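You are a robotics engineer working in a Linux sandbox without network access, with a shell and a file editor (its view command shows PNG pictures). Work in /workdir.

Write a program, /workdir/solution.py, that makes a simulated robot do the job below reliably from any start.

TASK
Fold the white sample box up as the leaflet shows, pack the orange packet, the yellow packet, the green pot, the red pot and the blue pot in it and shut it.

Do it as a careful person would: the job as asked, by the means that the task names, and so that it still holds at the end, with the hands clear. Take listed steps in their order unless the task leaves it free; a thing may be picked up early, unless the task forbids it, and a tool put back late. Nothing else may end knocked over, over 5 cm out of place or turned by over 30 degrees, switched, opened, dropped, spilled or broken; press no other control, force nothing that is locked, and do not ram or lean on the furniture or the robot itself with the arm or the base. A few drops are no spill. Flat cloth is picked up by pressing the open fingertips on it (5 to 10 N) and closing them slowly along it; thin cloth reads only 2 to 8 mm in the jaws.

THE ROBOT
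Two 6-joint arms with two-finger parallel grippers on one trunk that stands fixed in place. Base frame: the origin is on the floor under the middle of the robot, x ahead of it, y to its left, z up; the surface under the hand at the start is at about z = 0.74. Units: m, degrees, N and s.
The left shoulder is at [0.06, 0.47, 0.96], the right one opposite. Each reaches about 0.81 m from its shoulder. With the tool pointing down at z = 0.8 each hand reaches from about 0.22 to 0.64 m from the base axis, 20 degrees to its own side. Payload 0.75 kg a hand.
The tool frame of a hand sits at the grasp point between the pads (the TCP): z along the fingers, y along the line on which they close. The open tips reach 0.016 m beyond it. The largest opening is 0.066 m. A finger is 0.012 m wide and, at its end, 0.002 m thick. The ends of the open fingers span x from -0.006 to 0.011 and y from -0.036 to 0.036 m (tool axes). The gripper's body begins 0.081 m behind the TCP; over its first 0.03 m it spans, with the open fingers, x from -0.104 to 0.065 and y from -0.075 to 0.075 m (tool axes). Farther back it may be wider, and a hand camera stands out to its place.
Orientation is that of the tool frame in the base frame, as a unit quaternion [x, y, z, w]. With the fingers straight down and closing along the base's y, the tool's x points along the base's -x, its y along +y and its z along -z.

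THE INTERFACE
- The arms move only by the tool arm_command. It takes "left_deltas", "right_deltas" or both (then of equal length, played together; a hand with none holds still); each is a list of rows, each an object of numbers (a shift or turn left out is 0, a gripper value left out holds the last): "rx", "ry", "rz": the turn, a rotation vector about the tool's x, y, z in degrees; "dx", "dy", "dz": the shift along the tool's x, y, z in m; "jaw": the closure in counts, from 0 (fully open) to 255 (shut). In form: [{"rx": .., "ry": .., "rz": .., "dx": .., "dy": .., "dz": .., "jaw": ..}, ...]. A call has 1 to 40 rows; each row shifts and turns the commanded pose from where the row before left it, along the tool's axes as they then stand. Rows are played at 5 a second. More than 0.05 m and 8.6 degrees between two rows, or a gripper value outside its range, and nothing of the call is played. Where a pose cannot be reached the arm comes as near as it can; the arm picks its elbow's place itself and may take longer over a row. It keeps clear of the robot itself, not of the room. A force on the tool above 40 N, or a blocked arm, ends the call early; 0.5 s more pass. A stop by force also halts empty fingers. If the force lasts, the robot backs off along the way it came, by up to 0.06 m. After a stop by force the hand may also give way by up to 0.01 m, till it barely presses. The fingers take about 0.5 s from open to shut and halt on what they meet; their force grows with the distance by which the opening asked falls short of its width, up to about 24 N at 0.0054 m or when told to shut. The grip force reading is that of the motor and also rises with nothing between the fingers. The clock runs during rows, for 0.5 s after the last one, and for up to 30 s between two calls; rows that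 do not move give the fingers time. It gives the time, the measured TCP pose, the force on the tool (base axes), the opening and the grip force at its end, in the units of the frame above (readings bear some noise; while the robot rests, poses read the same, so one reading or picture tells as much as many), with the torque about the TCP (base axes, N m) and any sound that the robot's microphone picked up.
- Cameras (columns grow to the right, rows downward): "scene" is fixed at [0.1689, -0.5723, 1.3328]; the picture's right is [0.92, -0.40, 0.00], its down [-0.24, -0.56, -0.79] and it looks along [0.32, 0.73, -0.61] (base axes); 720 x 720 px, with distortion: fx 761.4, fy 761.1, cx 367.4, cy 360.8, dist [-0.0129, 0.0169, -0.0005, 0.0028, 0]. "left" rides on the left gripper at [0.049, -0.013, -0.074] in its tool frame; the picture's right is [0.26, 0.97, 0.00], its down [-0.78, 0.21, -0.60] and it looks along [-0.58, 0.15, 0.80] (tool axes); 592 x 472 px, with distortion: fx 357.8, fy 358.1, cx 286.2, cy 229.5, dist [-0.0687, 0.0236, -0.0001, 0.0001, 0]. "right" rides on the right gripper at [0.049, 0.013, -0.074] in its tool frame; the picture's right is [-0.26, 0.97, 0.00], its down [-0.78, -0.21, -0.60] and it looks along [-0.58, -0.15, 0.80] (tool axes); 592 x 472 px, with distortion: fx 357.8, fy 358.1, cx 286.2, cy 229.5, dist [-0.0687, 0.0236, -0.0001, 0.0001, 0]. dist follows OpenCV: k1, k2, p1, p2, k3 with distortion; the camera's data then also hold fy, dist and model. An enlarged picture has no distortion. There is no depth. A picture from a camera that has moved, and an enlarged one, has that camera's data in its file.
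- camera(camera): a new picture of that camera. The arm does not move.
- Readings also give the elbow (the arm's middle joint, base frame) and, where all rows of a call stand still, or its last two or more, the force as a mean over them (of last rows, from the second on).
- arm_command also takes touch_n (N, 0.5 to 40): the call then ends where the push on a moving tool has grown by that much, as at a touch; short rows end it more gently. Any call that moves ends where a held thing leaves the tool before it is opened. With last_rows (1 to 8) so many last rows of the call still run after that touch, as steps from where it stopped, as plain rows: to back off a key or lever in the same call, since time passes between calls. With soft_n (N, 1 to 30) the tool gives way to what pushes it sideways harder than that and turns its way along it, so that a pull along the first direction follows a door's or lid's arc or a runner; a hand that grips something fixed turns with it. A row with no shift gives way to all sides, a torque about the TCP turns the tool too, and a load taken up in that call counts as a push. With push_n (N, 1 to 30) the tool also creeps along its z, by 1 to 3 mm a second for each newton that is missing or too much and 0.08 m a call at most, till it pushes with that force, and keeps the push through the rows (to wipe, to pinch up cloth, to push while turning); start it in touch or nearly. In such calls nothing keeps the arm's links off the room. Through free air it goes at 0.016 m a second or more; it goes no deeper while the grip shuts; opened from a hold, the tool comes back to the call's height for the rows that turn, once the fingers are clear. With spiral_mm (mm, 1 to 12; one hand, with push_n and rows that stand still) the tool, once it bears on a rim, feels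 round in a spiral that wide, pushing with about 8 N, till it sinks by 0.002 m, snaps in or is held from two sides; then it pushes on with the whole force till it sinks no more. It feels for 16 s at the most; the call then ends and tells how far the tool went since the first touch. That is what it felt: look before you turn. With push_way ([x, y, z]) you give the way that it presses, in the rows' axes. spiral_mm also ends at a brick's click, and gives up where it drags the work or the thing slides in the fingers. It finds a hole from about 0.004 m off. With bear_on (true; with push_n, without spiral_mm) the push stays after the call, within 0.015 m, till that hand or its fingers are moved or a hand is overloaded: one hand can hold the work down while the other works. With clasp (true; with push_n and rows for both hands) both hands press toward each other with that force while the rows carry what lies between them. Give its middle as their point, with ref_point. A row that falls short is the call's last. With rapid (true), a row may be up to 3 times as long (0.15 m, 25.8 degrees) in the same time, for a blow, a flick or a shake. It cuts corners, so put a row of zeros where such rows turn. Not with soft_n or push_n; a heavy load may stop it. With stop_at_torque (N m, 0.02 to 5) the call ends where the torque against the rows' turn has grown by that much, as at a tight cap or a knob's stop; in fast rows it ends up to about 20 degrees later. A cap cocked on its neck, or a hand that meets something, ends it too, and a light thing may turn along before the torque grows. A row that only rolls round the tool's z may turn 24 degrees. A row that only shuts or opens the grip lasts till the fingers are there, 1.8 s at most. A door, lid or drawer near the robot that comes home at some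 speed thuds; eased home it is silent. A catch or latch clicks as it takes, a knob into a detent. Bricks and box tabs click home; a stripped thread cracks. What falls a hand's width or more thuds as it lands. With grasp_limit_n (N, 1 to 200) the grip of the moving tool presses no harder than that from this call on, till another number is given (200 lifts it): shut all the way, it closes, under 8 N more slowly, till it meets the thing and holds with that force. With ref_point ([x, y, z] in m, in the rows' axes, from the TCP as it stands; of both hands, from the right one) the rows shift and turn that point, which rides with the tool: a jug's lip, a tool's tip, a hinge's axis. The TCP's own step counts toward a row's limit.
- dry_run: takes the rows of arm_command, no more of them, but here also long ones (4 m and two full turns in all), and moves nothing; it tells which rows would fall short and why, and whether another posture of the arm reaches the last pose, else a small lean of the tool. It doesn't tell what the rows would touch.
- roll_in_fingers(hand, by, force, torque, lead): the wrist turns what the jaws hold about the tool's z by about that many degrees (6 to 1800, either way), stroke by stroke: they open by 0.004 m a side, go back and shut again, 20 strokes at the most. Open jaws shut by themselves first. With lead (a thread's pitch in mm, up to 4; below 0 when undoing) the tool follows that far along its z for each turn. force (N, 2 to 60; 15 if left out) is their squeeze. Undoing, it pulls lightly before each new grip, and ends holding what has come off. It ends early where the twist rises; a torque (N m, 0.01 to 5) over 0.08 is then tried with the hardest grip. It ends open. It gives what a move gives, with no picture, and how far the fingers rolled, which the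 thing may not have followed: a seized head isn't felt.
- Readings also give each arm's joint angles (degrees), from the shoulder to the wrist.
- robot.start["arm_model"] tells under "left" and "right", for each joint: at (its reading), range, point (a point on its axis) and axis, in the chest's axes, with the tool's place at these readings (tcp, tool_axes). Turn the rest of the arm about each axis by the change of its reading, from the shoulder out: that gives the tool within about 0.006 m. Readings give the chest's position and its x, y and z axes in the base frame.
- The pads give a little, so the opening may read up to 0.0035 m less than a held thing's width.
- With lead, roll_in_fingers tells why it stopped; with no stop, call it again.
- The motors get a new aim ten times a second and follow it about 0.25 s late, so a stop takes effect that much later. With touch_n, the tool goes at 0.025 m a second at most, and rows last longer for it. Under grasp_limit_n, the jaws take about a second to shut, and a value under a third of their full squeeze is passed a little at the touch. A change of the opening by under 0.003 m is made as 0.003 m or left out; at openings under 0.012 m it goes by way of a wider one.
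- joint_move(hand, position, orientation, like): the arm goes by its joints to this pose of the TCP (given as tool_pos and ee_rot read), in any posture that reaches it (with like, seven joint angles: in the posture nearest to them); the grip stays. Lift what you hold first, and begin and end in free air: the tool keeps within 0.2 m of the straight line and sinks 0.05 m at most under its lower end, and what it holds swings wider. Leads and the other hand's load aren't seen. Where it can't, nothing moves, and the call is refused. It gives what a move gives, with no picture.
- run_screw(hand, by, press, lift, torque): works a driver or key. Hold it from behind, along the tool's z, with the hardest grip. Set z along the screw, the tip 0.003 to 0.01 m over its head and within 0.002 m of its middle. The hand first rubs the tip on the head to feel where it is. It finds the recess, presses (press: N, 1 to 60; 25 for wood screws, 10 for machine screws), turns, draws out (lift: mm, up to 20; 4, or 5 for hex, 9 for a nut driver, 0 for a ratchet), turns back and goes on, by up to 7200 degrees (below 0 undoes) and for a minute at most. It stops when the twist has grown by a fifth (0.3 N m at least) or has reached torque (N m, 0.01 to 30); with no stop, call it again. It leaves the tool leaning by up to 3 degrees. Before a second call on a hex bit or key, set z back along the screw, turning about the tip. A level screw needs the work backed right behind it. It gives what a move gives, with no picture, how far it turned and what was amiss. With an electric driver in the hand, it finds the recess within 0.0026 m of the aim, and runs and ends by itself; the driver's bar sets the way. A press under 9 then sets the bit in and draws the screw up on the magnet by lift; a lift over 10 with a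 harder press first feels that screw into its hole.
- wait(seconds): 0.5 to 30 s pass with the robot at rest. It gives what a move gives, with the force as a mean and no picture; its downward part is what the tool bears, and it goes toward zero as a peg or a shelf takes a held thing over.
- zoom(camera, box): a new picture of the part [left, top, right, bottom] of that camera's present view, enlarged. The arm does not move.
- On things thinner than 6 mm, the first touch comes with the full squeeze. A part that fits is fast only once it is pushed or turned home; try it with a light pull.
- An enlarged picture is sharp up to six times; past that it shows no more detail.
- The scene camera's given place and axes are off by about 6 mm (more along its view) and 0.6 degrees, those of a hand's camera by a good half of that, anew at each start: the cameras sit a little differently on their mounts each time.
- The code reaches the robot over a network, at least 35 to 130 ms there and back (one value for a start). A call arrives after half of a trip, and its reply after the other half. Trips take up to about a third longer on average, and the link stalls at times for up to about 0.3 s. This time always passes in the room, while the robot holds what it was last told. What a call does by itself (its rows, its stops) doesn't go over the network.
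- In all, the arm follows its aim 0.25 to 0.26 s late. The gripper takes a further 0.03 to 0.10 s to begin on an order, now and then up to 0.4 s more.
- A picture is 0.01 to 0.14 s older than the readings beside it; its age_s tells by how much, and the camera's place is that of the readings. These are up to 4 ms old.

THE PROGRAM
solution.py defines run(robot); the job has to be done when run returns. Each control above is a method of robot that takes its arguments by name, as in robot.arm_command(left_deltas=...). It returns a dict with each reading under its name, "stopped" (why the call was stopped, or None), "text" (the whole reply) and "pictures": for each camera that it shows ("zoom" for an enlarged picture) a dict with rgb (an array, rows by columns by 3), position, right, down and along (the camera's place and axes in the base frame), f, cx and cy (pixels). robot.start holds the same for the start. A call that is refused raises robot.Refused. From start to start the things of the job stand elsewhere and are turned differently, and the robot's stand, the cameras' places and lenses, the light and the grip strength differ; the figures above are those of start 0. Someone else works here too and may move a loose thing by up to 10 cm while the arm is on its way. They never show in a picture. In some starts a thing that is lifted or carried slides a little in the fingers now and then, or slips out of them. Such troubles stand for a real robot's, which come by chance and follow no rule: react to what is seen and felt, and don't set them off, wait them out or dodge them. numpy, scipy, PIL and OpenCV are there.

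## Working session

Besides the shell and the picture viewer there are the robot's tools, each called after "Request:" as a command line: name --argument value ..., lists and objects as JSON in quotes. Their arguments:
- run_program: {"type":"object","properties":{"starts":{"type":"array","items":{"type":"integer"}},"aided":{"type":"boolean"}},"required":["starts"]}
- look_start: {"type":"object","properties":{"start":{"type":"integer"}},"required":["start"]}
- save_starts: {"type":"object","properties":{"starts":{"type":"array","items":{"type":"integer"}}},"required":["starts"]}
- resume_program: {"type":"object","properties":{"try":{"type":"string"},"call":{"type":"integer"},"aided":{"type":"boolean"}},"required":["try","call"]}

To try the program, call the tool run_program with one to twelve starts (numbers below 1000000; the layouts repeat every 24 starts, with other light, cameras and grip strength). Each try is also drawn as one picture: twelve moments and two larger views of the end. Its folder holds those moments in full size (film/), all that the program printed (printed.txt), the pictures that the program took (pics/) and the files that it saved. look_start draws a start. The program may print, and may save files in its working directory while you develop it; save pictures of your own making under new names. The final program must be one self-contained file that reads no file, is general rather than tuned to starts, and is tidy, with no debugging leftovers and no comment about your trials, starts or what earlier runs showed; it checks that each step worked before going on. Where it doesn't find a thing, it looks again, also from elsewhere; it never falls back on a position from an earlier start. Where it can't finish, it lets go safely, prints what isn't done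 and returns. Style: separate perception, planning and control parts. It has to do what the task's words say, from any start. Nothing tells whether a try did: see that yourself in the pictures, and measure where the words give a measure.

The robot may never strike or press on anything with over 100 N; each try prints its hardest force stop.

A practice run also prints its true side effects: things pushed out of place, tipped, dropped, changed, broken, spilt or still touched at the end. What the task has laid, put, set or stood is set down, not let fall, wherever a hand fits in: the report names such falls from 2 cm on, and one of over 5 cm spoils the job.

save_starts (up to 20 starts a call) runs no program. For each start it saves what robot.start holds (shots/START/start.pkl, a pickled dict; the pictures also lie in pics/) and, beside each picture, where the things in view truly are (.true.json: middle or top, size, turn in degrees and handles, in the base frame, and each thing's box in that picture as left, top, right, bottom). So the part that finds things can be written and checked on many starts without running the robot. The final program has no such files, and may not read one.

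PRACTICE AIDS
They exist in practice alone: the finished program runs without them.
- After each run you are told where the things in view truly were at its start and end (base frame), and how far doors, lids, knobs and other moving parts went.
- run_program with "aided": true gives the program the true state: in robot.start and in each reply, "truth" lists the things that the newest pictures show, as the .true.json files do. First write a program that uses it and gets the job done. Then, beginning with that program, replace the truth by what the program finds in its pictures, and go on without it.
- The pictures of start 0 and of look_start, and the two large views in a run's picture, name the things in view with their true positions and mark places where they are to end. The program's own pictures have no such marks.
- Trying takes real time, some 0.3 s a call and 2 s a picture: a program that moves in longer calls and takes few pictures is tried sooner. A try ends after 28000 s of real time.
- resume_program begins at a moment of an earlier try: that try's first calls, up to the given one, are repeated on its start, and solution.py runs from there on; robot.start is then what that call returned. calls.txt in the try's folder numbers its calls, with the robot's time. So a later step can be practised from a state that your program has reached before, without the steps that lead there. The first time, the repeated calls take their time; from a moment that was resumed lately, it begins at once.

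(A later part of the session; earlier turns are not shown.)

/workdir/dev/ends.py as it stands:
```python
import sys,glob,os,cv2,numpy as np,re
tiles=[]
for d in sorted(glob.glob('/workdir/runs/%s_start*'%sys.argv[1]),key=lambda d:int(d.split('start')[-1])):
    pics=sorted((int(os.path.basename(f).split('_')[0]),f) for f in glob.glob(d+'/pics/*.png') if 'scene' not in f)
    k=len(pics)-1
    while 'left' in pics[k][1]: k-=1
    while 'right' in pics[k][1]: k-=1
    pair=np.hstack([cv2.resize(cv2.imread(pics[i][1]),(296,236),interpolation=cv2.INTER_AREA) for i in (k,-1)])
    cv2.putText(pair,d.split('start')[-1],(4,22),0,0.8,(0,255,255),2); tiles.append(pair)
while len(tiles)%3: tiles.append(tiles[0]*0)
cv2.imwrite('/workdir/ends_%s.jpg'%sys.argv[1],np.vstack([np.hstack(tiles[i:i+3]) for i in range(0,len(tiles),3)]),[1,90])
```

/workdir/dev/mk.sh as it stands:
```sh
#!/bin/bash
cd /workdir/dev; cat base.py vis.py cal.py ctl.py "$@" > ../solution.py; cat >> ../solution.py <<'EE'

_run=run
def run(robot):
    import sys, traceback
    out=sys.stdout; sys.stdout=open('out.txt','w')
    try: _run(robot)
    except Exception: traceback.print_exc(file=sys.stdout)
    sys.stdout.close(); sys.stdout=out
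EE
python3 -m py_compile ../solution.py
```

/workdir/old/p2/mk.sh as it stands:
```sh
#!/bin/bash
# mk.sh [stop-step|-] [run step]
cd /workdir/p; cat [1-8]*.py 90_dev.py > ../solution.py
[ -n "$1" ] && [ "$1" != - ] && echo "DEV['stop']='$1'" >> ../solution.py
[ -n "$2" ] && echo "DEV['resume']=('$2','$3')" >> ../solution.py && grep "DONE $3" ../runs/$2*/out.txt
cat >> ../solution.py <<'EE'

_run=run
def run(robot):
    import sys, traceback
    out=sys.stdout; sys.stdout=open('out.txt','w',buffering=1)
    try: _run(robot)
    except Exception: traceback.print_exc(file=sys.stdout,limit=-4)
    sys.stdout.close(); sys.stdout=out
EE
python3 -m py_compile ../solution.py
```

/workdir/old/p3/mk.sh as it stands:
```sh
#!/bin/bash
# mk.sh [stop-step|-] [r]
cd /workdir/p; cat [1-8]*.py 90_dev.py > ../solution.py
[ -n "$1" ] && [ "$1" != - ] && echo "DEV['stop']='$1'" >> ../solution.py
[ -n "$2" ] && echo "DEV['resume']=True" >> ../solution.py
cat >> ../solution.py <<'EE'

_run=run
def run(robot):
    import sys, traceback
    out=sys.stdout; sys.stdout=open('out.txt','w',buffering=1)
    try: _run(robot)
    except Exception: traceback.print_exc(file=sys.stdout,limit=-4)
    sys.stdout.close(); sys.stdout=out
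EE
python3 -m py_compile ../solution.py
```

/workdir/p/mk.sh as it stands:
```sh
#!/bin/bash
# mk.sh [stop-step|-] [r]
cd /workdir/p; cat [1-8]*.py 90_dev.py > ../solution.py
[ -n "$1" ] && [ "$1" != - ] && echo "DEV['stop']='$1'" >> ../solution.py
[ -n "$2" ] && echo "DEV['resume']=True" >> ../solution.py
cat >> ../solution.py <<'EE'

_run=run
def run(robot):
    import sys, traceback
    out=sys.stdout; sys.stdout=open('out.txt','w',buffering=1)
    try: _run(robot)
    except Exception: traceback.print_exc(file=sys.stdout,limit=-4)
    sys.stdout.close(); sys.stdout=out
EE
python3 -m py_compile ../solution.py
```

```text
truly, at the end (base frame, m): white sample box middle [0.347, 0.085, 0.741], turned -179.0 degrees; white sample box inside top [0.347, 0.083, 0.743], turned -179.0 degrees; upright grey clip middle [0.375, -0.46, 0.753], turned -90.0 degrees; small red t-shirt middle [0.426, 0.455, 0.742], its own corners (two of the hem, then the upper outer ends) [[0.195, 0.288, 0.742], [0.195, 0.621, 0.742], [0.541, 0.708, 0.742], [0.539, 0.203, 0.742]], the middle of its top edge [0.629, 0.455, 0.742], 100% lying open; upright grey clip middle [0.375, -0.496, 0.753], turned -90.0 degrees; upright grey clip middle [0.375, -0.532, 0.753], turned -90.0 degrees; white sample box wall top middle [0.346, 0.164, 0.789], turned to 90.6 degrees (shut 90.0, open 0.0); upright grey clip middle [0.375, -0.568, 0.753], turned -90.0 degrees; white sample box front wall middle [0.346, 0.167, 0.766], turned to 89.4 degrees (shut 90.0, open 0.0); white sample box inner wall middle [0.346, 0.16, 0.766], turned to 88.5 degrees (shut 90.0, open 0.0); white sample box lid flap middle [0.346, 0.155, 0.766], turned to 85.9 degrees (shut 90.0, open 0.0); long sample strip middle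 [0.575, -0.46, 0.768], turned -90.0 degrees; short sample strip middle [0.562, -0.496, 0.762], turned -90.0 degrees; medium sample strip middle [0.567, -0.532, 0.765], turned -90.0 degrees; white sample box lid middle [0.347, 0.078, 0.788], turned to 93.8 degrees (shut 90.0, open 0.0); white sample box right side middle [0.246, 0.084, 0.766], turned to 89.7 degrees (shut 90.0, open 0.0)
truly, parts that move: white sample box lid turns from 90 (shut) to 0 (open) degrees: 0 at the start, -0.2 to 94.3 on the way, 93.8 at the end; white sample box left lid wing turns from 90 (shut) to 0 (open) degrees: 0 at the start, 0 to 156.2 on the way, 90.8 at the end; white sample box lid flap turns from 90 (shut) to 0 (open) degrees: 0 at the start, 0 to 119.6 on the way, 85.9 at the end; white sample box back wall turns from 90 (shut) to 0 (open) degrees: -0 at the start, -1.2 to 90.6 on the way, 87.5 at the end; white sample box left back ear turns from 90 (shut) to 0 (open) degrees: 0 at the start, -8.5 to 147.8 on the way, 89.4 at the end; white sample box right lid wing turns from 90 (shut) to 0 (open) degrees: 0 at the start, 0 to 157.3 on the way, 91.5 at the end; white sample box right back ear turns from 90 (shut) to 0 (open) degrees: 0 at the start, -7.5 to 151.6 on the way, 89.4 at the end; white sample box front wall turns from 90 (shut) to 0 (open) degrees: -0 at the start, -0.1 to 90.5 on the way, 89.4 at the end
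Done: find the blank.
Done: fold up the far side.
Done: make room.
Done: fold up the near side.
Done: fold in the back ears.
Done: fold in the front ears.
Done: fold and lock the front wall.
Done: fold up the wings and the flap.
Done: draw the box near.
Done: pack the packets and the pots.
Done: shut the lid.
The box is folded, packed and shut.

start 110: the program ran to its end; ended at 1892 s after 928 calls; force stops 0; side effects: none; picture: runs/098_start110/film.png
truly, at the start (base frame, m): white sample box middle [0.301, 0.005, 0.741], turned 175.0 degrees; orange packet middle [0.523, -0.031, 0.75], turned -99.0 degrees; white sample box inside top [0.301, 0.003, 0.743], turned 175.0 degrees; yellow packet middle [0.496, -0.151, 0.75], turned 114.0 degrees; green pot middle [0.431, 0.221, 0.75], turned -119.0 degrees; red pot middle [0.523, 0.051, 0.75], turned -105.0 degrees; blue pot middle [0.53, -0.239, 0.75], turned 67.0 degrees; white sample box left lid wing middle [0.399, -0.213, 0.741], turned to 0.0 degrees (shut 90.0, open 0.0); white sample box lid middle [0.285, -0.201, 0.741], turned to 0.0 degrees (shut 90.0, open 0.0); white sample box left back ear middle [0.418, -0.11, 0.741], turned to 0.0 degrees (shut 90.0, open 0.0); white sample box back wall middle [0.293, -0.1, 0.741], turned to -0.0 degrees (shut 90.0, open 0.0); white sample box lid flap middle [0.277, -0.296, 0.741], turned to 0.0 degrees (shut 90.0, open 0.0); white sample box front wall middle [0.309, 0.11, 0.741], turned to -0.0 degrees (shut 90.0, open 0.0); white sample box wall top middle [0.312, 0.138, 0.741], turned to -0.0 degrees (shut 90.0, open 0.0); white sample box inner wall middle [0.314, 0.164, 0.741], turned to 0.0 degrees (shut 90.0, open 0.0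); white sample box left side middle [0.426, -0.005, 0.741], turned to 0.0 degrees (shut 90.0, open 0.0)
truly, at the end (base frame, m): white sample box middle [0.352, 0.013, 0.741], turned 180.0 degrees; white sample box inside top [0.352, 0.011, 0.743], turned 180.0 degrees; upright grey clip middle [0.375, -0.41, 0.753], turned -90.0 degrees; upright grey clip middle [0.375, -0.446, 0.753], turned -90.0 degrees; upright grey clip middle [0.375, -0.482, 0.753], turned -90.0 degrees; upright grey clip middle [0.375, -0.518, 0.753], turned -90.0 degrees; small red t-shirt middle [0.426, 0.505, 0.742], its own corners (two of the hem, then the upper outer ends) [[0.195, 0.338, 0.742], [0.195, 0.671, 0.742], [0.541, 0.757, 0.743], [0.541, 0.253, 0.743]], the middle of its top edge [0.629, 0.505, 0.742], 100% lying open; long sample strip middle [0.575, -0.41, 0.768], turned -90.0 degrees; short sample strip middle [0.562, -0.446, 0.762], turned -90.0 degrees; medium sample strip middle [0.567, -0.482, 0.765], turned -90.0 degrees; long sample strip middle [0.575, -0.518, 0.768], turned -90.0 degrees; white sample box wall top middle [0.353, 0.091, 0.789], turned to 90.9 degrees (shut 90.0, open 0.0); white sample box front wall middle [0.353, 0.095, 0.766], turned to 89.4 degrees (shut 90.0, open 0.0); white sample box inner wall middle [0.353, 0.087, 0.766], turned to 88.3 degrees (shut 90.0, open 0.0); white sample box back wall middle [0.351, -0.07, 0.766], turned to 87.9 degrees (shut 90.0, open 0.0); white sample box lid flap middle [0.353, 0.083, 0.763], turned to 85.2 degrees (shut 90.0, open 0.0)
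truly, parts that move: white sample box left lid wing turns from 90 (shut) to 0 (open) degrees: 0 at the start, 0 to 155.4 on the way, 92.2 at the end; white sample box lid turns from 90 (shut) to 0 (open) degrees: 0 at the start, -0.1 to 94.6 on the way, 94.6 at the end; white sample box left back ear turns from 90 (shut) to 0 (open) degrees: 0 at the start, -5.8 to 150 on the way, 89.6 at the end; white sample box back wall turns from 90 (shut) to 0 (open) degrees: -0 at the start, -0.9 to 90.6 on the way, 87.9 at the end; white sample box lid flap turns from 90 (shut) to 0 (open) degrees: 0 at the start, 0 to 119.8 on the way, 85.2 at the end; white sample box front wall turns from 90 (shut) to 0 (open) degrees: -0 at the start, -0.1 to 90.5 on the way, 89.4 at the end; white sample box wall top turns from 90 (shut) to 0 (open) degrees: -0 at the start, -0 to 103 on the way, 90.9 at the end; white sample box inner wall turns from 90 (shut) to 0 (open) degrees: 0 at the start, -1.1 to 107.9 on the way, 88.3 at the end
Done: find the blank.
Done: fold up the far side.
Done: make room.
Done: fold up the near side.
Done: fold in the back ears.
Done: fold in the front ears.
Done: fold and lock the front wall.
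Done: fold up the wings and the flap.
Done: draw the box near.
Setback: stopped in row 6 (left hand): the held thing left the tool; the commanded pose is now the measured one.
Done: pack the packets and the pots.
Done: shut the lid.
The box is folded, packed and shut.

start 111: the program ran to its end; ended at 1843 s after 864 calls; force stops 0; side effects: none; picture: runs/098_start111/film.png
truly, at the start (base frame, m): white sample box middle [0.404, 0.111, 0.741], turned -176.0 degrees; orange packet middle [0.591, -0.24, 0.75], turned 126.0 degrees; white sample box inside top [0.404, 0.109, 0.743], turned -176.0 degrees; yellow packet middle [0.606, -0.146, 0.75], turned -86.0 degrees; green pot middle [0.603, 0.191, 0.75], turned -89.0 degrees; red pot middle [0.599, 0.117, 0.75], turned -7.0 degrees; blue pot middle [0.6, 0.026, 0.75], turned -86.0 degrees; white sample box right lid wing middle [0.302, -0.105, 0.741], turned to 0.0 degrees (shut 90.0, open 0.0); white sample box right front ear middle [0.271, 0.21, 0.741], turned to -0.0 degrees (shut 90.0, open 0.0); white sample box right side middle [0.278, 0.103, 0.741], turned to 0.0 degrees (shut 90.0, open 0.0); white sample box front wall middle [0.397, 0.217, 0.741], turned to -0.0 degrees (shut 90.0, open 0.0); white sample box lid middle [0.417, -0.095, 0.741], turned to 0.0 degrees (shut 90.0, open 0.0); white sample box lid flap middle [0.423, -0.191, 0.741], turned to 0.0 degrees (shut 90.0, open 0.0); white sample box wall top middle [0.395, 0.244, 0.741], turned to -0.0 degrees (shut 90.0, open 0.0); white sample box inner wall middle [0.393, 0.271, 0.741], turned to -0.0 degrees (shut 90.0, open 0.0); white sample box right back ear middle [0.285, -0.002, 0.741], turned to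 0.0 degrees (shut 90.0, open 0.0)
truly, at the end (base frame, m): white sample box middle [0.348, 0.087, 0.741], turned -179.0 degrees; white sample box inside top [0.348, 0.086, 0.743], turned -179.0 degrees; upright grey clip middle [0.425, -0.41, 0.753], turned -90.0 degrees; upright grey clip middle [0.425, -0.446, 0.753], turned -90.0 degrees; upright grey clip middle [0.425, -0.482, 0.753], turned -90.0 degrees; upright grey clip middle [0.425, -0.518, 0.753], turned -90.0 degrees; small red t-shirt middle [0.476, 0.505, 0.742], its own corners (two of the hem, then the upper outer ends) [[0.245, 0.338, 0.742], [0.245, 0.671, 0.742], [0.591, 0.757, 0.743], [0.591, 0.253, 0.743]], the middle of its top edge [0.679, 0.505, 0.742], 100% lying open; white sample box wall top middle [0.347, 0.166, 0.789], turned to 93.2 degrees (shut 90.0, open 0.0); white sample box front wall middle [0.347, 0.169, 0.766], turned to 89.4 degrees (shut 90.0, open 0.0); white sample box inner wall middle [0.347, 0.162, 0.766], turned to 86.0 degrees (shut 90.0, open 0.0); white sample box lid flap middle [0.347, 0.158, 0.768], turned to 86.4 degrees (shut 90.0, open 0.0); long sample strip middle [0.625, -0.41, 0.768], turned -90.0 degrees; short sample strip middle [0.612, -0.446, 0.762], turned -90.0 degrees; medium sample strip middle [0.617, -0.482, 0.765], turned -90.0 degrees; white sample box lid middle [0.348, 0.08, 0.789], turned to 93.3 degrees (shut 90.0, open 0.0); long sample strip middle [0.625, -0.518, 0.768], turned -90.0 degrees
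truly, parts that move: white sample box right lid wing turns from 90 (shut) to 0 (open) degrees: 0 at the start, 0 to 160.4 on the way, 95.3 at the end; white sample box right front ear turns from 90 (shut) to 0 (open) degrees: -0 at the start, -8.5 to 124.7 on the way, 89.6 at the end; white sample box right side turns from 90 (shut) to 0 (open) degrees: 0 at the start, 0 to 138.7 on the way, 89.6 at the end; white sample box front wall turns from 90 (shut) to 0 (open) degrees: -0 at the start, -0.6 to 90.4 on the way, 89.4 at the end; white sample box lid turns from 90 (shut) to 0 (open) degrees: 0 at the start, -0.1 to 94.4 on the way, 93.3 at the end; white sample box lid flap turns from 90 (shut) to 0 (open) degrees: 0 at the start, 0 to 118.7 on the way, 86.4 at the end; white sample box wall top turns from 90 (shut) to 0 (open) degrees: -0 at the start, -0 to 100.9 on the way, 93.2 at the end; white sample box inner wall turns from 90 (shut) to 0 (open) degrees: -0 at the start, -1.2 to 109.1 on the way, 86 at the end
Done: find the blank.
Done: fold up the far side.
Done: make room.
Done: fold up the near side.
Done: fold in the back ears.
Done: fold in the front ears.
Done: fold and lock the front wall.
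Done: fold up the wings and the flap.
Done: draw the box near.
Done: pack the packets and the pots.
Done: shut the lid.
The box is folded, packed and shut.

start 112: the program ran to its end; ended at 1737 s after 864 calls; force stops 1, the hardest at 41 N; side effects: none; picture: runs/098_start112/film.png
truly, at the start (base frame, m): white sample box middle [0.344, -0.018, 0.741], turned -180.0 degrees; orange packet middle [0.552, -0.062, 0.75], turned 14.0 degrees; white sample box inside top [0.344, -0.019, 0.743], turned -180.0 degrees; yellow packet middle [0.543, -0.212, 0.75], turned 1.0 degrees; green pot middle [0.487, 0.206, 0.75], turned -45.0 degrees; red pot middle [0.545, 0.105, 0.75], turned -103.0 degrees; blue pot middle [0.541, 0.002, 0.75], turned -89.0 degrees; white sample box back wall middle [0.345, -0.123, 0.741], turned to -0.0 degrees (shut 90.0, open 0.0); white sample box left back ear middle [0.47, -0.122, 0.741], turned to 0.0 degrees (shut 90.0, open 0.0); white sample box lid middle [0.345, -0.224, 0.741], turned to 0.0 degrees (shut 90.0, open 0.0); white sample box inner wall middle [0.343, 0.142, 0.741], turned to 0.0 degrees (shut 90.0, open 0.0); white sample box left lid wing middle [0.461, -0.226, 0.741], turned to 0.0 degrees (shut 90.0, open 0.0); white sample box wall top middle [0.344, 0.115, 0.741], turned to -0.0 degrees (shut 90.0, open 0.0); white sample box front wall middle [0.344, 0.088, 0.741], turned to -0.0 degrees (shut 90.0, open 0.0); white sample box left side middle [0.47, -0.017, 0.741], turned to 0.0 degrees (shut 90.0, open 0.0); white sample box left front ear middle [0.469, 0.09, 0.741], turned to -0.0 degrees (shut 90.0, open 0.0)
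truly, at the end (base frame, m): white sample box middle [0.346, 0.012, 0.741], turned -180.0 degrees; white sample box inside top [0.346, 0.01, 0.743], turned -180.0 degrees; upright grey clip middle [0.375, -0.41, 0.753], turned -90.0 degrees; upright grey clip middle [0.375, -0.446, 0.753], turned -90.0 degrees; upright grey clip middle [0.375, -0.482, 0.753], turned -90.0 degrees; upright grey clip middle [0.375, -0.518, 0.753], turned -90.0 degrees; small red t-shirt middle [0.426, 0.505, 0.742], its own corners (two of the hem, then the upper outer ends) [[0.195, 0.338, 0.742], [0.195, 0.671, 0.742], [0.541, 0.757, 0.743], [0.541, 0.253, 0.743]], the middle of its top edge [0.629, 0.505, 0.742], 100% lying open; long sample strip middle [0.575, -0.41, 0.768], turned -90.0 degrees; short sample strip middle [0.562, -0.446, 0.762], turned -90.0 degrees; medium sample strip middle [0.567, -0.482, 0.765], turned -90.0 degrees; long sample strip middle [0.575, -0.518, 0.768], turned -90.0 degrees; white sample box wall top middle [0.345, 0.09, 0.79], turned to 87.4 degrees (shut 90.0, open 0.0); white sample box front wall middle [0.345, 0.093, 0.766], turned to 89.4 degrees (shut 90.0, open 0.0); white sample box back wall middle [0.346, -0.071, 0.766], turned to 87.4 degrees (shut 90.0, open 0.0); white sample box inner wall middle [0.345, 0.086, 0.766], turned to 91.7 degrees (shut 90.0, open 0.0); white sample box right back ear middle [0.272, -0.067, 0.766], turned to 89.4 degrees (shut 90.0, open 0.0)
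truly, parts that move: white sample box back wall turns from 90 (shut) to 0 (open) degrees: -0 at the start, -1.4 to 90.5 on the way, 87.4 at the end; white sample box left back ear turns from 90 (shut) to 0 (open) degrees: 0 at the start, -2.9 to 148.5 on the way, 89.4 at the end; white sample box lid turns from 90 (shut) to 0 (open) degrees: 0 at the start, -0.1 to 93.6 on the way, 93.6 at the end; white sample box inner wall turns from 90 (shut) to 0 (open) degrees: 0 at the start, -1.2 to 108.6 on the way, 91.7 at the end; white sample box left lid wing turns from 90 (shut) to 0 (open) degrees: 0 at the start, 0 to 153.8 on the way, 90.1 at the end; white sample box wall top turns from 90 (shut) to 0 (open) degrees: -0 at the start, -0 to 104 on the way, 87.4 at the end; white sample box front wall turns from 90 (shut) to 0 (open) degrees: -0 at the start, -0.1 to 90.9 on the way, 89.4 at the end; white sample box left side turns from 90 (shut) to 0 (open) degrees: 0 at the start, 0 to 135.9 on the way, 89 at the end
Done: find the blank.
Done: fold up the far side.
Done: make room.
Setback: stopped in row 19 (left hand): the force on the tool passed its limit at 41 N (the readings are from after the stop); the commanded pose is now the measured one.
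Done: fold up the near side.
Done: fold in the back ears.
Done: fold in the front ears.
Done: fold and lock the front wall.
Done: fold up the wings and the flap.
Done: draw the box near.
Done: pack the packets and the pots.
Done: shut the lid.
The box is folded, packed and shut.

start 113: the program ran to its end; ended at 1869 s after 902 calls; force stops 1, the hardest at 44 N; side effects: none; picture: runs/098_start113/film.png
truly, at the start (base frame, m): white sample box middle [0.392, 0.061, 0.741], turned 167.0 degrees; orange packet middle [0.575, -0.054, 0.75], turned 46.0 degrees; white sample box inside top [0.392, 0.059, 0.743], turned 167.0 degrees; yellow packet middle [0.583, -0.213, 0.75], turned 13.0 degrees; green pot middle [0.6, 0.19, 0.75], turned -82.0 degrees; red pot middle [0.587, 0.1, 0.75], turned -52.0 degrees; blue pot middle [0.588, 0.025, 0.75], turned -94.0 degrees; white sample box right front ear middle [0.295, 0.194, 0.741], turned to -0.0 degrees (shut 90.0, open 0.0); white sample box right side middle [0.27, 0.089, 0.741], turned to 0.0 degrees (shut 90.0, open 0.0); white sample box front wall middle [0.416, 0.164, 0.741], turned to -0.0 degrees (shut 90.0, open 0.0); white sample box wall top middle [0.423, 0.19, 0.741], turned to -0.0 degrees (shut 90.0, open 0.0); white sample box inner wall middle [0.429, 0.216, 0.741], turned to -0.0 degrees (shut 90.0, open 0.0); white sample box right lid wing middle [0.232, -0.117, 0.741], turned to 0.0 degrees (shut 90.0, open 0.0); white sample box lid middle [0.345, -0.14, 0.741], turned to 0.0 degrees (shut 90.0, open 0.0); white sample box right back ear middle [0.246, -0.013, 0.741], turned to 0.0 degrees (shut 90.0, open 0.0); white sample box back wall middle [0.368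, -0.042, 0.741], turned to -0.0 degrees (shut 90.0, open 0.0)
truly, at the end (base frame, m): white sample box middle [0.345, 0.051, 0.741], turned -179.0 degrees; white sample box inside top [0.345, 0.049, 0.743], turned -179.0 degrees; upright grey clip middle [0.425, -0.41, 0.753], turned -90.0 degrees; upright grey clip middle [0.425, -0.446, 0.753], turned -90.0 degrees; upright grey clip middle [0.425, -0.482, 0.753], turned -90.0 degrees; upright grey clip middle [0.425, -0.518, 0.753], turned -90.0 degrees; small red t-shirt middle [0.476, 0.505, 0.742], its own corners (two of the hem, then the upper outer ends) [[0.245, 0.338, 0.742], [0.245, 0.671, 0.742], [0.591, 0.757, 0.743], [0.591, 0.253, 0.743]], the middle of its top edge [0.679, 0.505, 0.742], 100% lying open; white sample box wall top middle [0.344, 0.129, 0.789], turned to 90.7 degrees (shut 90.0, open 0.0); white sample box front wall middle [0.344, 0.132, 0.766], turned to 89.4 degrees (shut 90.0, open 0.0); white sample box inner wall middle [0.344, 0.125, 0.766], turned to 88.5 degrees (shut 90.0, open 0.0); white sample box lid flap middle [0.344, 0.121, 0.769], turned to 86.9 degrees (shut 90.0, open 0.0); long sample strip middle [0.625, -0.41, 0.768], turned -90.0 degrees; short sample strip middle [0.612, -0.446, 0.762], turned -90.0 degrees; medium sample strip middle [0.617, -0.482, 0.765], turned -90.0 degrees; long sample strip middle [0.625, -0.518, 0.768], turned -90.0 degrees; white sample box lid middle [0.346, 0.043, 0.789], turned to 92.7 degrees (shut 90.0, open 0.0)
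truly, parts that move: white sample box right front ear turns from 90 (shut) to 0 (open) degrees: -0 at the start, -26.7 to 120.1 on the way, 89.6 at the end; white sample box right side turns from 90 (shut) to 0 (open) degrees: 0 at the start, 0 to 146.2 on the way, 89.7 at the end; white sample box front wall turns from 90 (shut) to 0 (open) degrees: -0 at the start, -0.1 to 90.5 on the way, 89.4 at the end; white sample box wall top turns from 90 (shut) to 0 (open) degrees: -0 at the start, -0 to 103.7 on the way, 90.7 at the end; white sample box inner wall turns from 90 (shut) to 0 (open) degrees: -0 at the start, -1.2 to 109 on the way, 88.5 at the end; white sample box right lid wing turns from 90 (shut) to 0 (open) degrees: 0 at the start, 0 to 159.9 on the way, 94 at the end; white sample box lid turns from 90 (shut) to 0 (open) degrees: 0 at the start, -0.1 to 94.9 on the way, 92.7 at the end; white sample box right back ear turns from 90 (shut) to 0 (open) degrees: 0 at the start, -26.7 to 148.2 on the way, 89.4 at the end
Done: find the blank.
Setback: stopped in row 3 (left hand): the force on the tool passed its limit at 44 N (the readings are from after the stop); the commanded pose is now the measured one.
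Done: fold up the far side.
Done: make room.
Done: fold up the near side.
Done: fold in the back ears.
Done: fold in the front ears.
Done: fold and lock the front wall.
Done: fold up the wings and the flap.
Done: draw the box near.
Done: pack the packets and the pots.
Done: shut the lid.
The box is folded, packed and shut.

start 114: the program ran to its end; ended at 1853 s after 873 calls; force stops 0; side effects: none; picture: runs/098_start114/film.png
truly, at the start (base frame, m): white sample box middle [0.351, 0.049, 0.741], turned 147.0 degrees; orange packet middle [0.527, -0.123, 0.75], turned -34.0 degrees; white sample box inside top [0.35, 0.048, 0.743], turned 147.0 degrees; yellow packet middle [0.568, -0.238, 0.75], turned -180.0 degrees; green pot middle [0.526, 0.22, 0.75], turned -93.0 degrees; red pot middle [0.59, 0.127, 0.75], turned -94.0 degrees; blue pot middle [0.55, -0.04, 0.75], turned 175.0 degrees; white sample box inner wall middle [0.438, 0.184, 0.741], turned to -0.0 degrees (shut 90.0, open 0.0); white sample box wall top middle [0.423, 0.161, 0.741], turned to -0.0 degrees (shut 90.0, open 0.0); white sample box front wall middle [0.408, 0.138, 0.741], turned to -0.0 degrees (shut 90.0, open 0.0); white sample box right front ear middle [0.304, 0.207, 0.741], turned to -0.0 degrees (shut 90.0, open 0.0); white sample box left back ear middle [0.4, -0.107, 0.741], turned to 0.0 degrees (shut 90.0, open 0.0); white sample box left lid wing middle [0.335, -0.19, 0.741], turned to 0.0 degrees (shut 90.0, open 0.0); white sample box back wall middle [0.294, -0.04, 0.741], turned to -0.0 degrees (shut 90.0, open 0.0); white sample box lid middle [0.24, -0.125, 0.741], turned to -0.0 degrees (shut 90.0, open 0.0); white sample box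 left front ear middle [0.515, 0.072, 0.741], turned to -0.0 degrees (shut 90.0, open 0.0)
truly, at the end (base frame, m): white sample box middle [0.348, 0.055, 0.741], turned 180.0 degrees; white sample box inside top [0.348, 0.054, 0.743], turned 180.0 degrees; upright grey clip middle [0.425, -0.41, 0.753], turned -90.0 degrees; upright grey clip middle [0.425, -0.446, 0.753], turned -90.0 degrees; upright grey clip middle [0.425, -0.482, 0.753], turned -90.0 degrees; upright grey clip middle [0.425, -0.518, 0.753], turned -90.0 degrees; small red t-shirt middle [0.476, 0.505, 0.742], its own corners (two of the hem, then the upper outer ends) [[0.245, 0.338, 0.742], [0.245, 0.671, 0.742], [0.591, 0.757, 0.743], [0.591, 0.253, 0.743]], the middle of its top edge [0.679, 0.505, 0.742], 100% lying open; white sample box wall top middle [0.348, 0.134, 0.789], turned to 92.7 degrees (shut 90.0, open 0.0); white sample box front wall middle [0.348, 0.137, 0.766], turned to 89.4 degrees (shut 90.0, open 0.0); white sample box inner wall middle [0.348, 0.13, 0.766], turned to 86.5 degrees (shut 90.0, open 0.0); white sample box lid flap middle [0.348, 0.126, 0.767], turned to 86.1 degrees (shut 90.0, open 0.0); long sample strip middle [0.625, -0.41, 0.768], turned -90.0 degrees; short sample strip middle [0.612, -0.446, 0.762], turned -90.0 degrees; medium sample strip middle [0.617, -0.482, 0.765], turned -90.0 degrees; long sample strip middle [0.625, -0.518, 0.768], turned -90.0 degrees; white sample box lid middle [0.348, 0.048, 0.788], turned to 93.6 degrees (shut 90.0, open 0.0)
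truly, parts that move: white sample box inner wall turns from 90 (shut) to 0 (open) degrees: -0 at the start, -1.1 to 109.5 on the way, 86.5 at the end; white sample box wall top turns from 90 (shut) to 0 (open) degrees: -0 at the start, -0 to 101.2 on the way, 92.7 at the end; white sample box front wall turns from 90 (shut) to 0 (open) degrees: -0 at the start, -0.1 to 90.6 on the way, 89.4 at the end; white sample box right front ear turns from 90 (shut) to 0 (open) degrees: -0 at the start, -1.4 to 123.3 on the way, 89.6 at the end; white sample box left back ear turns from 90 (shut) to 0 (open) degrees: 0 at the start, -11.6 to 148.3 on the way, 89.4 at the end; white sample box left lid wing turns from 90 (shut) to 0 (open) degrees: 0 at the start, 0 to 157.9 on the way, 92.8 at the end; white sample box back wall turns from 90 (shut) to 0 (open) degrees: -0 at the start, -0.1 to 90.6 on the way, 87.5 at the end; white sample box lid turns from 90 (shut) to 0 (open) degrees: -0 at the start, -0.1 to 94.7 on the way, 93.6 at the end
Done: find the blank.
Done: fold up the far side.
Done: make room.
Done: fold up the near side.
Done: fold in the back ears.
Done: fold in the front ears.
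Done: fold and lock the front wall.
Done: fold up the wings and the flap.
Done: draw the box near.
Done: pack the packets and the pots.
Done: shut the lid.
The box is folded, packed and shut.

start 115: the program ran to its end; ended at 1894 s after 950 calls; force stops 0; side effects: none; picture: runs/098_start115/film.png
truly, at the start (base frame, m): white sample box middle [0.379, 0.109, 0.741], turned 150.0 degrees; orange packet middle [0.56, -0.015, 0.75], turned -75.0 degrees; white sample box inside top [0.378, 0.107, 0.743], turned 150.0 degrees; yellow packet middle [0.582, -0.131, 0.75], turned 11.0 degrees; green pot middle [0.599, 0.26, 0.75], turned -79.0 degrees; red pot middle [0.6, 0.158, 0.75], turned -102.0 degrees; blue pot middle [0.602, 0.058, 0.75], turned -87.0 degrees; white sample box front wall middle [0.432, 0.2, 0.741], turned to -0.0 degrees (shut 90.0, open 0.0); white sample box wall top middle [0.446, 0.224, 0.741], turned to -0.0 degrees (shut 90.0, open 0.0); white sample box right front ear middle [0.324, 0.265, 0.741], turned to -0.0 degrees (shut 90.0, open 0.0); white sample box right side middle [0.27, 0.172, 0.741], turned to 0.0 degrees (shut 90.0, open 0.0); white sample box inner wall middle [0.459, 0.247, 0.741], turned to -0.0 degrees (shut 90.0, open 0.0); white sample box left front ear middle [0.541, 0.138, 0.741], turned to -0.0 degrees (shut 90.0, open 0.0); white sample box back wall middle [0.325, 0.017, 0.741], turned to -0.0 degrees (shut 90.0, open 0.0); white sample box left side middle [0.487, 0.046, 0.741], turned to 0.0 degrees (shut 90.0, open 0.0); white sample box right back ear middle [0.217, 0.081, 0.741], turned to 0.0 degrees (shut 90.0, open 0.0)
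truly, at the end (base frame, m): white sample box middle [0.349, 0.095, 0.741], turned 180.0 degrees; white sample box inside top [0.349, 0.093, 0.743], turned 180.0 degrees; upright grey clip middle [0.425, -0.396, 0.753], turned -90.0 degrees; upright grey clip middle [0.425, -0.36, 0.753], turned -90.0 degrees; upright grey clip middle [0.425, -0.432, 0.753], turned -90.0 degrees; upright grey clip middle [0.425, -0.468, 0.753], turned -90.0 degrees; white sample box wall top middle [0.349, 0.173, 0.79], turned to 89.9 degrees (shut 90.0, open 0.0); white sample box front wall middle [0.349, 0.177, 0.766], turned to 89.4 degrees (shut 90.0, open 0.0); white sample box inner wall middle [0.349, 0.169, 0.766], turned to 89.3 degrees (shut 90.0, open 0.0); white sample box lid flap middle [0.349, 0.165, 0.769], turned to 86.7 degrees (shut 90.0, open 0.0); small red t-shirt middle [0.476, 0.555, 0.742], its own corners (two of the hem, then the upper outer ends) [[0.245, 0.388, 0.742], [0.245, 0.721, 0.742], [0.591, 0.807, 0.743], [0.591, 0.303, 0.743]], the middle of its top edge [0.679, 0.555, 0.742], 100% lying open; long sample strip middle [0.625, -0.36, 0.768], turned -90.0 degrees; short sample strip middle [0.612, -0.396, 0.762], turned -90.0 degrees; medium sample strip middle [0.617, -0.432, 0.765], turned -90.0 degrees; long sample strip middle [0.625, -0.468, 0.768], turned -90.0 degrees; white sample box lid middle [0.349, 0.088, 0.789], turned to 92.9 degrees (shut 90.0, open 0.0)
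truly, parts that move: white sample box front wall turns from 90 (shut) to 0 (open) degrees: -0 at the start, -0.1 to 90.5 on the way, 89.4 at the end; white sample box wall top turns from 90 (shut) to 0 (open) degrees: -0 at the start, -0 to 103 on the way, 89.9 at the end; white sample box right front ear turns from 90 (shut) to 0 (open) degrees: -0 at the start, -5.4 to 123.5 on the way, 89.6 at the end; white sample box right side turns from 90 (shut) to 0 (open) degrees: 0 at the start, 0 to 137.1 on the way, 89.6 at the end; white sample box inner wall turns from 90 (shut) to 0 (open) degrees: -0 at the start, -1.2 to 108.8 on the way, 89.3 at the end; white sample box left front ear turns from 90 (shut) to 0 (open) degrees: -0 at the start, -4.1 to 124 on the way, 89.6 at the end; white sample box back wall turns from 90 (shut) to 0 (open) degrees: -0 at the start, -1.2 to 90.6 on the way, 87.4 at the end; white sample box left side turns from 90 (shut) to 0 (open) degrees: 0 at the start, 0 to 135.8 on the way, 89.1 at the end
Done: find the blank.
Done: fold up the far side.
Done: make room.
Done: fold up the near side.
Done: fold in the back ears.
Done: fold in the front ears.
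Done: fold and lock the front wall.
Done: fold up the wings and the flap.
Done: draw the box near.
Done: pack the packets and the pots.
Done: shut the lid.
The box is folded, packed and shut.

start 116: the program ran to its end; ended at 485 s after 268 calls; force stops 0; side effects: none; picture: runs/098_start116/film.png
truly, at the start (base frame, m): white sample box middle [0.38, 0.14, 0.741], turned 156.0 degrees; orange packet middle [0.566, 0.033, 0.75], turned -103.0 degrees; white sample box inside top [0.379, 0.138, 0.743], turned 156.0 degrees; yellow packet middle [0.592, -0.062, 0.75], turned -19.0 degrees; green pot middle [0.586, 0.279, 0.75], turned 177.0 degrees; red pot middle [0.6, 0.208, 0.75], turned -102.0 degrees; blue pot middle [0.598, 0.136, 0.75], turned -91.0 degrees; white sample box inner wall middle [0.444, 0.286, 0.741], turned to -0.0 degrees (shut 90.0, open 0.0); white sample box wall top middle [0.434, 0.262, 0.741], turned to -0.0 degrees (shut 90.0, open 0.0); white sample box right front ear middle [0.308, 0.289, 0.741], turned to -0.0 degrees (shut 90.0, open 0.0); white sample box front wall middle [0.423, 0.237, 0.741], turned to -0.0 degrees (shut 90.0, open 0.0); ink pad middle [0.31, -0.898, 0.828], turned 180.0 degrees; white sample box right side middle [0.265, 0.191, 0.741], turned to 0.0 degrees (shut 90.0, open 0.0); white sample box left front ear middle [0.538, 0.187, 0.741], turned to -0.0 degrees (shut 90.0, open 0.0); upright grey clip middle [0.425, -0.418, 0.753], turned -90.0 degrees; small red t-shirt middle [0.476, 0.605, 0.742], its own corners (two of the hem, then the upper outer ends) [[0.245, 0.438, 0.742], [0.245, 0.771, 0.742], [0.591, 0.857, 0.743], [0.591, 0.353, 0.743]], the middle of its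 top edge [0.679, 0.605, 0.742], 100% lying open
truly, at the end (base frame, m): white sample box middle [0.38, 0.14, 0.741], turned 156.0 degrees; orange packet middle [0.566, 0.033, 0.75], turned -103.0 degrees; white sample box inside top [0.379, 0.138, 0.743], turned 156.0 degrees; green pot middle [0.586, 0.279, 0.75], turned 177.0 degrees; red pot middle [0.6, 0.208, 0.75], turned -102.0 degrees; blue pot middle [0.598, 0.136, 0.75], turned -91.0 degrees; upright grey clip middle [0.425, -0.382, 0.753], turned -90.0 degrees; upright grey clip middle [0.425, -0.346, 0.753], turned -90.0 degrees; upright grey clip middle [0.425, -0.418, 0.753], turned -90.0 degrees; upright grey clip middle [0.425, -0.31, 0.753], turned -90.0 degrees; white sample box right front ear middle [0.308, 0.289, 0.741], turned to -0.0 degrees (shut 90.0, open 0.0); white sample box inner wall middle [0.444, 0.286, 0.741], turned to -0.0 degrees (shut 90.0, open 0.0); white sample box wall top middle [0.434, 0.262, 0.741], turned to -0.0 degrees (shut 90.0, open 0.0); white sample box front wall middle [0.423, 0.237, 0.741], turned to -0.0 degrees (shut 90.0, open 0.0); white sample box right side middle [0.265, 0.191, 0.741], turned to 0.0 degrees (shut 90.0, open 0.0); small red t-shirt middle [0.476, 0.605, 0.742], its own corners (two of the hem, then the upper outer ends) [[0.245, 0.438, 0.742], [0.245, 0.771, 0.742], [0.591, 0.857, 0.743], [0.591, 0.353, 0.743]], the middle of its top edge [0.679, 0.605, 0.742], 100% lying open
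truly, parts that move: white sample box inner wall turns from 90 (shut) to 0 (open) degrees: -0 at the start, -0 to -0 on the way, -0 at the end; white sample box wall top turns from 90 (shut) to 0 (open) degrees: -0 at the start, -0 to -0 on the way, -0 at the end; white sample box right front ear turns from 90 (shut) to 0 (open) degrees: -0 at the start, -0 to -0 on the way, -0 at the end; white sample box front wall turns from 90 (shut) to 0 (open) degrees: -0 at the start, -0 to -0 on the way, -0 at the end; white sample box right side turns from 90 (shut) to 0 (open) degrees: 0 at the start, 0 to 0 on the way, 0 at the end; white sample box left front ear turns from 90 (shut) to 0 (open) degrees: -0 at the start, -0 to -0 on the way, -0 at the end; white sample box back wall turns from 90 (shut) to 0 (open) degrees: -0 at the start, -0 to -0 on the way, -0 at the end; white sample box right back ear turns from 90 (shut) to 0 (open) degrees: 0 at the start, 0 to 0 on the way, 0 at the end
Setback: the views of the blank disagree.
Setback: the views of the blank disagree.
Setback: the views of the blank disagree.
Setback: the views of the blank disagree.
Setback: the views of the blank disagree.
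Setback: the views of the blank disagree.
Setback: the views of the blank disagree.
Stopped, because the views of the blank disagree. Not done: find the blank; fold up the far side; make room; fold up the near side; fold in the back ears; fold in the front ears; fold and lock the front wall; fold up the wings and the flap; draw the box near; pack the packets and the pots; shut the lid

start 118: the program ran to its end; ended at 1895 s after 934 calls; force stops 0; side effects: none; picture: runs/098_start118/film.png
truly, at the start (base frame, m): white sample box middle [0.313, 0.007, 0.741], turned 153.0 degrees; orange packet middle [0.537, -0.053, 0.75], turned -83.0 degrees; white sample box inside top [0.312, 0.005, 0.743], turned 153.0 degrees; yellow packet middle [0.455, -0.161, 0.75], turned 111.0 degrees; green pot middle [0.443, 0.223, 0.75], turned -111.0 degrees; red pot middle [0.522, 0.187, 0.75], turned -126.0 degrees; blue pot middle [0.543, 0.047, 0.75], turned -93.0 degrees; white sample box inner wall middle [0.386, 0.149, 0.741], turned to 0.0 degrees (shut 90.0, open 0.0); white sample box wall top middle [0.374, 0.125, 0.741], turned to -0.0 degrees (shut 90.0, open 0.0); white sample box left back ear middle [0.376, -0.144, 0.741], turned to 0.0 degrees (shut 90.0, open 0.0); white sample box front wall middle [0.362, 0.101, 0.741], turned to -0.0 degrees (shut 90.0, open 0.0); white sample box back wall middle [0.264, -0.087, 0.741], turned to -0.0 degrees (shut 90.0, open 0.0); white sample box left side middle [0.425, -0.051, 0.741], turned to 0.0 degrees (shut 90.0, open 0.0); white sample box left lid wing middle [0.319, -0.232, 0.741], turned to 0.0 degrees (shut 90.0, open 0.0); white sample box right front ear middle [0.251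, 0.16, 0.741], turned to -0.0 degrees (shut 90.0, open 0.0); white sample box lid middle [0.218, -0.176, 0.741], turned to -0.0 degrees (shut 90.0, open 0.0)
truly, at the end (base frame, m): white sample box middle [0.352, 0.026, 0.742], turned -179.0 degrees; white sample box inside top [0.352, 0.024, 0.743], turned -179.0 degrees; upright grey clip middle [0.375, -0.396, 0.753], turned -90.0 degrees; upright grey clip middle [0.375, -0.36, 0.753], turned -90.0 degrees; upright grey clip middle [0.375, -0.432, 0.753], turned -90.0 degrees; upright grey clip middle [0.375, -0.468, 0.753], turned -90.0 degrees; small red t-shirt middle [0.426, 0.555, 0.742], its own corners (two of the hem, then the upper outer ends) [[0.195, 0.388, 0.742], [0.195, 0.721, 0.742], [0.541, 0.807, 0.743], [0.541, 0.303, 0.743]], the middle of its top edge [0.629, 0.555, 0.742], 100% lying open; long sample strip middle [0.575, -0.36, 0.768], turned -90.0 degrees; short sample strip middle [0.562, -0.396, 0.762], turned -90.0 degrees; medium sample strip middle [0.567, -0.432, 0.765], turned -90.0 degrees; long sample strip middle [0.575, -0.468, 0.768], turned -90.0 degrees; white sample box wall top middle [0.35, 0.104, 0.789], turned to 94.9 degrees (shut 90.0, open 0.0); white sample box front wall middle [0.35, 0.107, 0.766], turned to 89.4 degrees (shut 90.0, open 0.0); white sample box inner wall middle [0.35, 0.1, 0.765], turned to 84.2 degrees (shut 90.0, open 0.0); white sample box lid flap middle [0.35, 0.096, 0.766], turned to 85.6 degrees (shut 90.0, open 0.0); white sample box back wall middle [0.354, -0.057, 0.766], turned to 87.5 degrees (shut 90.0, open 0.0)
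truly, parts that move: white sample box inner wall turns from 90 (shut) to 0 (open) degrees: 0 at the start, 0 to 109 on the way, 84.2 at the end; white sample box wall top turns from 90 (shut) to 0 (open) degrees: -0 at the start, -0 to 98.1 on the way, 94.9 at the end; white sample box left back ear turns from 90 (shut) to 0 (open) degrees: 0 at the start, -11.6 to 149 on the way, 89.4 at the end; white sample box front wall turns from 90 (shut) to 0 (open) degrees: -0 at the start, -0.1 to 90.7 on the way, 89.4 at the end; white sample box back wall turns from 90 (shut) to 0 (open) degrees: -0 at the start, -1.3 to 90.6 on the way, 87.5 at the end; white sample box left side turns from 90 (shut) to 0 (open) degrees: 0 at the start, 0 to 140.1 on the way, 89.8 at the end; white sample box left lid wing turns from 90 (shut) to 0 (open) degrees: 0 at the start, 0 to 157.4 on the way, 91.6 at the end; white sample box right front ear turns from 90 (shut) to 0 (open) degrees: -0 at the start, -19.3 to 118.3 on the way, 89.6 at the end
Done: find the blank.
Done: fold up the far side.
Done: make room.
Done: fold up the near side.
Done: fold in the back ears.
Done: fold in the front ears.
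Done: fold and lock the front wall.
Done: fold up the wings and the flap.
Done: draw the box near.
Done: pack the packets and the pots.
Done: shut the lid.
The box is folded, packed and shut.

start 119: the program ran to its end; ended at 1987 s after 963 calls; force stops 0; side effects: none; picture: runs/098_start119/film.png
truly, at the start (base frame, m): white sample box middle [0.338, 0.107, 0.741], turned -176.0 degrees; orange packet middle [0.546, -0.102, 0.75], turned -90.0 degrees; white sample box inside top [0.338, 0.106, 0.743], turned -176.0 degrees; yellow packet middle [0.549, -0.236, 0.75], turned 5.0 degrees; green pot middle [0.53, 0.193, 0.75], turned -74.0 degrees; red pot middle [0.538, 0.105, 0.75], turned -106.0 degrees; blue pot middle [0.527, 0.009, 0.75], turned 170.0 degrees; white sample box lid middle [0.352, -0.098, 0.741], turned to 0.0 degrees (shut 90.0, open 0.0); white sample box lid flap middle [0.359, -0.194, 0.741], turned to 0.0 degrees (shut 90.0, open 0.0); white sample box front wall middle [0.331, 0.213, 0.741], turned to -0.0 degrees (shut 90.0, open 0.0); white sample box wall top middle [0.329, 0.24, 0.741], turned to -0.0 degrees (shut 90.0, open 0.0); white sample box inner wall middle [0.327, 0.267, 0.741], turned to -0.0 degrees (shut 90.0, open 0.0); white sample box right lid wing middle [0.237, -0.109, 0.741], turned to 0.0 degrees (shut 90.0, open 0.0); white sample box left front ear middle [0.456, 0.223, 0.741], turned to -0.0 degrees (shut 90.0, open 0.0); white sample box back wall middle [0.345, 0.002, 0.741], turned to -0.0 degrees (shut 90.0, open 0.0); white sample box left lid wing middle [0.468, -0.093, 0.741], turned to 0.0 degrees (shut 90.0, open 0.0)
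truly, at the end (base frame, m): white sample box middle [0.35, 0.086, 0.741], turned 179.0 degrees; white sample box inside top [0.35, 0.085, 0.743], turned 179.0 degrees; upright grey clip middle [0.375, -0.41, 0.753], turned -90.0 degrees; upright grey clip middle [0.375, -0.446, 0.753], turned -90.0 degrees; upright grey clip middle [0.375, -0.482, 0.753], turned -90.0 degrees; upright grey clip middle [0.375, -0.518, 0.753], turned -90.0 degrees; small red t-shirt middle [0.426, 0.505, 0.742], its own corners (two of the hem, then the upper outer ends) [[0.195, 0.338, 0.742], [0.195, 0.672, 0.742], [0.541, 0.758, 0.742], [0.541, 0.253, 0.742]], the middle of its top edge [0.629, 0.505, 0.742], 100% lying open; white sample box wall top middle [0.351, 0.165, 0.789], turned to 93.2 degrees (shut 90.0, open 0.0); white sample box front wall middle [0.351, 0.168, 0.766], turned to 89.4 degrees (shut 90.0, open 0.0); long sample strip middle [0.575, -0.41, 0.768], turned -90.0 degrees; white sample box inner wall middle [0.351, 0.161, 0.766], turned to 85.9 degrees (shut 90.0, open 0.0); white sample box right front ear middle [0.279, 0.166, 0.766], turned to 89.6 degrees (shut 90.0, open 0.0); white sample box lid flap middle [0.351, 0.156, 0.768], turned to 86.3 degrees (shut 90.0, open 0.0); short sample strip middle [0.562, -0.446, 0.762], turned -90.0 degrees; medium sample strip middle [0.567, -0.482, 0.765], turned -90.0 degrees; long sample strip middle [0.575, -0.518, 0.768], turned -90.0 degrees
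truly, parts that move: white sample box lid turns from 90 (shut) to 0 (open) degrees: 0 at the start, -0.2 to 94 on the way, 93.3 at the end; white sample box lid flap turns from 90 (shut) to 0 (open) degrees: 0 at the start, 0 to 125.1 on the way, 86.3 at the end; white sample box front wall turns from 90 (shut) to 0 (open) degrees: -0 at the start, -0.1 to 89.9 on the way, 89.4 at the end; white sample box wall top turns from 90 (shut) to 0 (open) degrees: -0 at the start, -0 to 103.6 on the way, 93.2 at the end; white sample box inner wall turns from 90 (shut) to 0 (open) degrees: -0 at the start, -1.2 to 109.4 on the way, 85.9 at the end; white sample box right lid wing turns from 90 (shut) to 0 (open) degrees: 0 at the start, 0 to 158.5 on the way, 93.1 at the end; white sample box left front ear turns from 90 (shut) to 0 (open) degrees: -0 at the start, -5.2 to 126.5 on the way, 89.6 at the end; white sample box back wall turns from 90 (shut) to 0 (open) degrees: -0 at the start, -1.7 to 90.7 on the way, 87.4 at the end
Done: find the blank.
Done: fold up the far side.
Done: make room.
Done: fold up the near side.
Done: fold in the back ears.
Done: fold in the front ears.
Done: fold and lock the front wall.
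Done: fold up the wings and the flap.
Done: draw the box near.
Done: pack the packets and the pots.
Done: shut the lid.
The box is folded, packed and shut.
```

```bash
cd /workdir; sed -i "s/^    k=len(pics)-1$/    k=len(pics)-1\n    if 'Stopped' in open(d+'\/printed.txt').read(): continue/" dev/ends.py; python3 dev/ends.py 098; cd p; ./mk.sh survey; echo "DEV['most']=0" >> ../solution.py; cd ..; python3 - <<'E'
import glob,os,cv2,numpy as np
pics=sorted((int(os.path.basename(f).split('_')[0]),f) for f in glob.glob('/workdir/runs/098_start116/pics/*.png') if 'scene' not in f)
pics=[p for p in pics if p[0]>0][:16]
t=[]
for n,f in pics:
    im=cv2.resize(cv2.imread(f),(355,283),interpolation=cv2.INTER_AREA); cv2.putText(im,os.path.basename(f)[:-4],(4,20),0,0.6,(0,255,255),2); t.append(im)
cv2.imwrite('/workdir/a.jpg',np.vstack([np.hstack(t[i:i+4]) for i in range(0,16,4)]))
E
```

```text
(no output)
```

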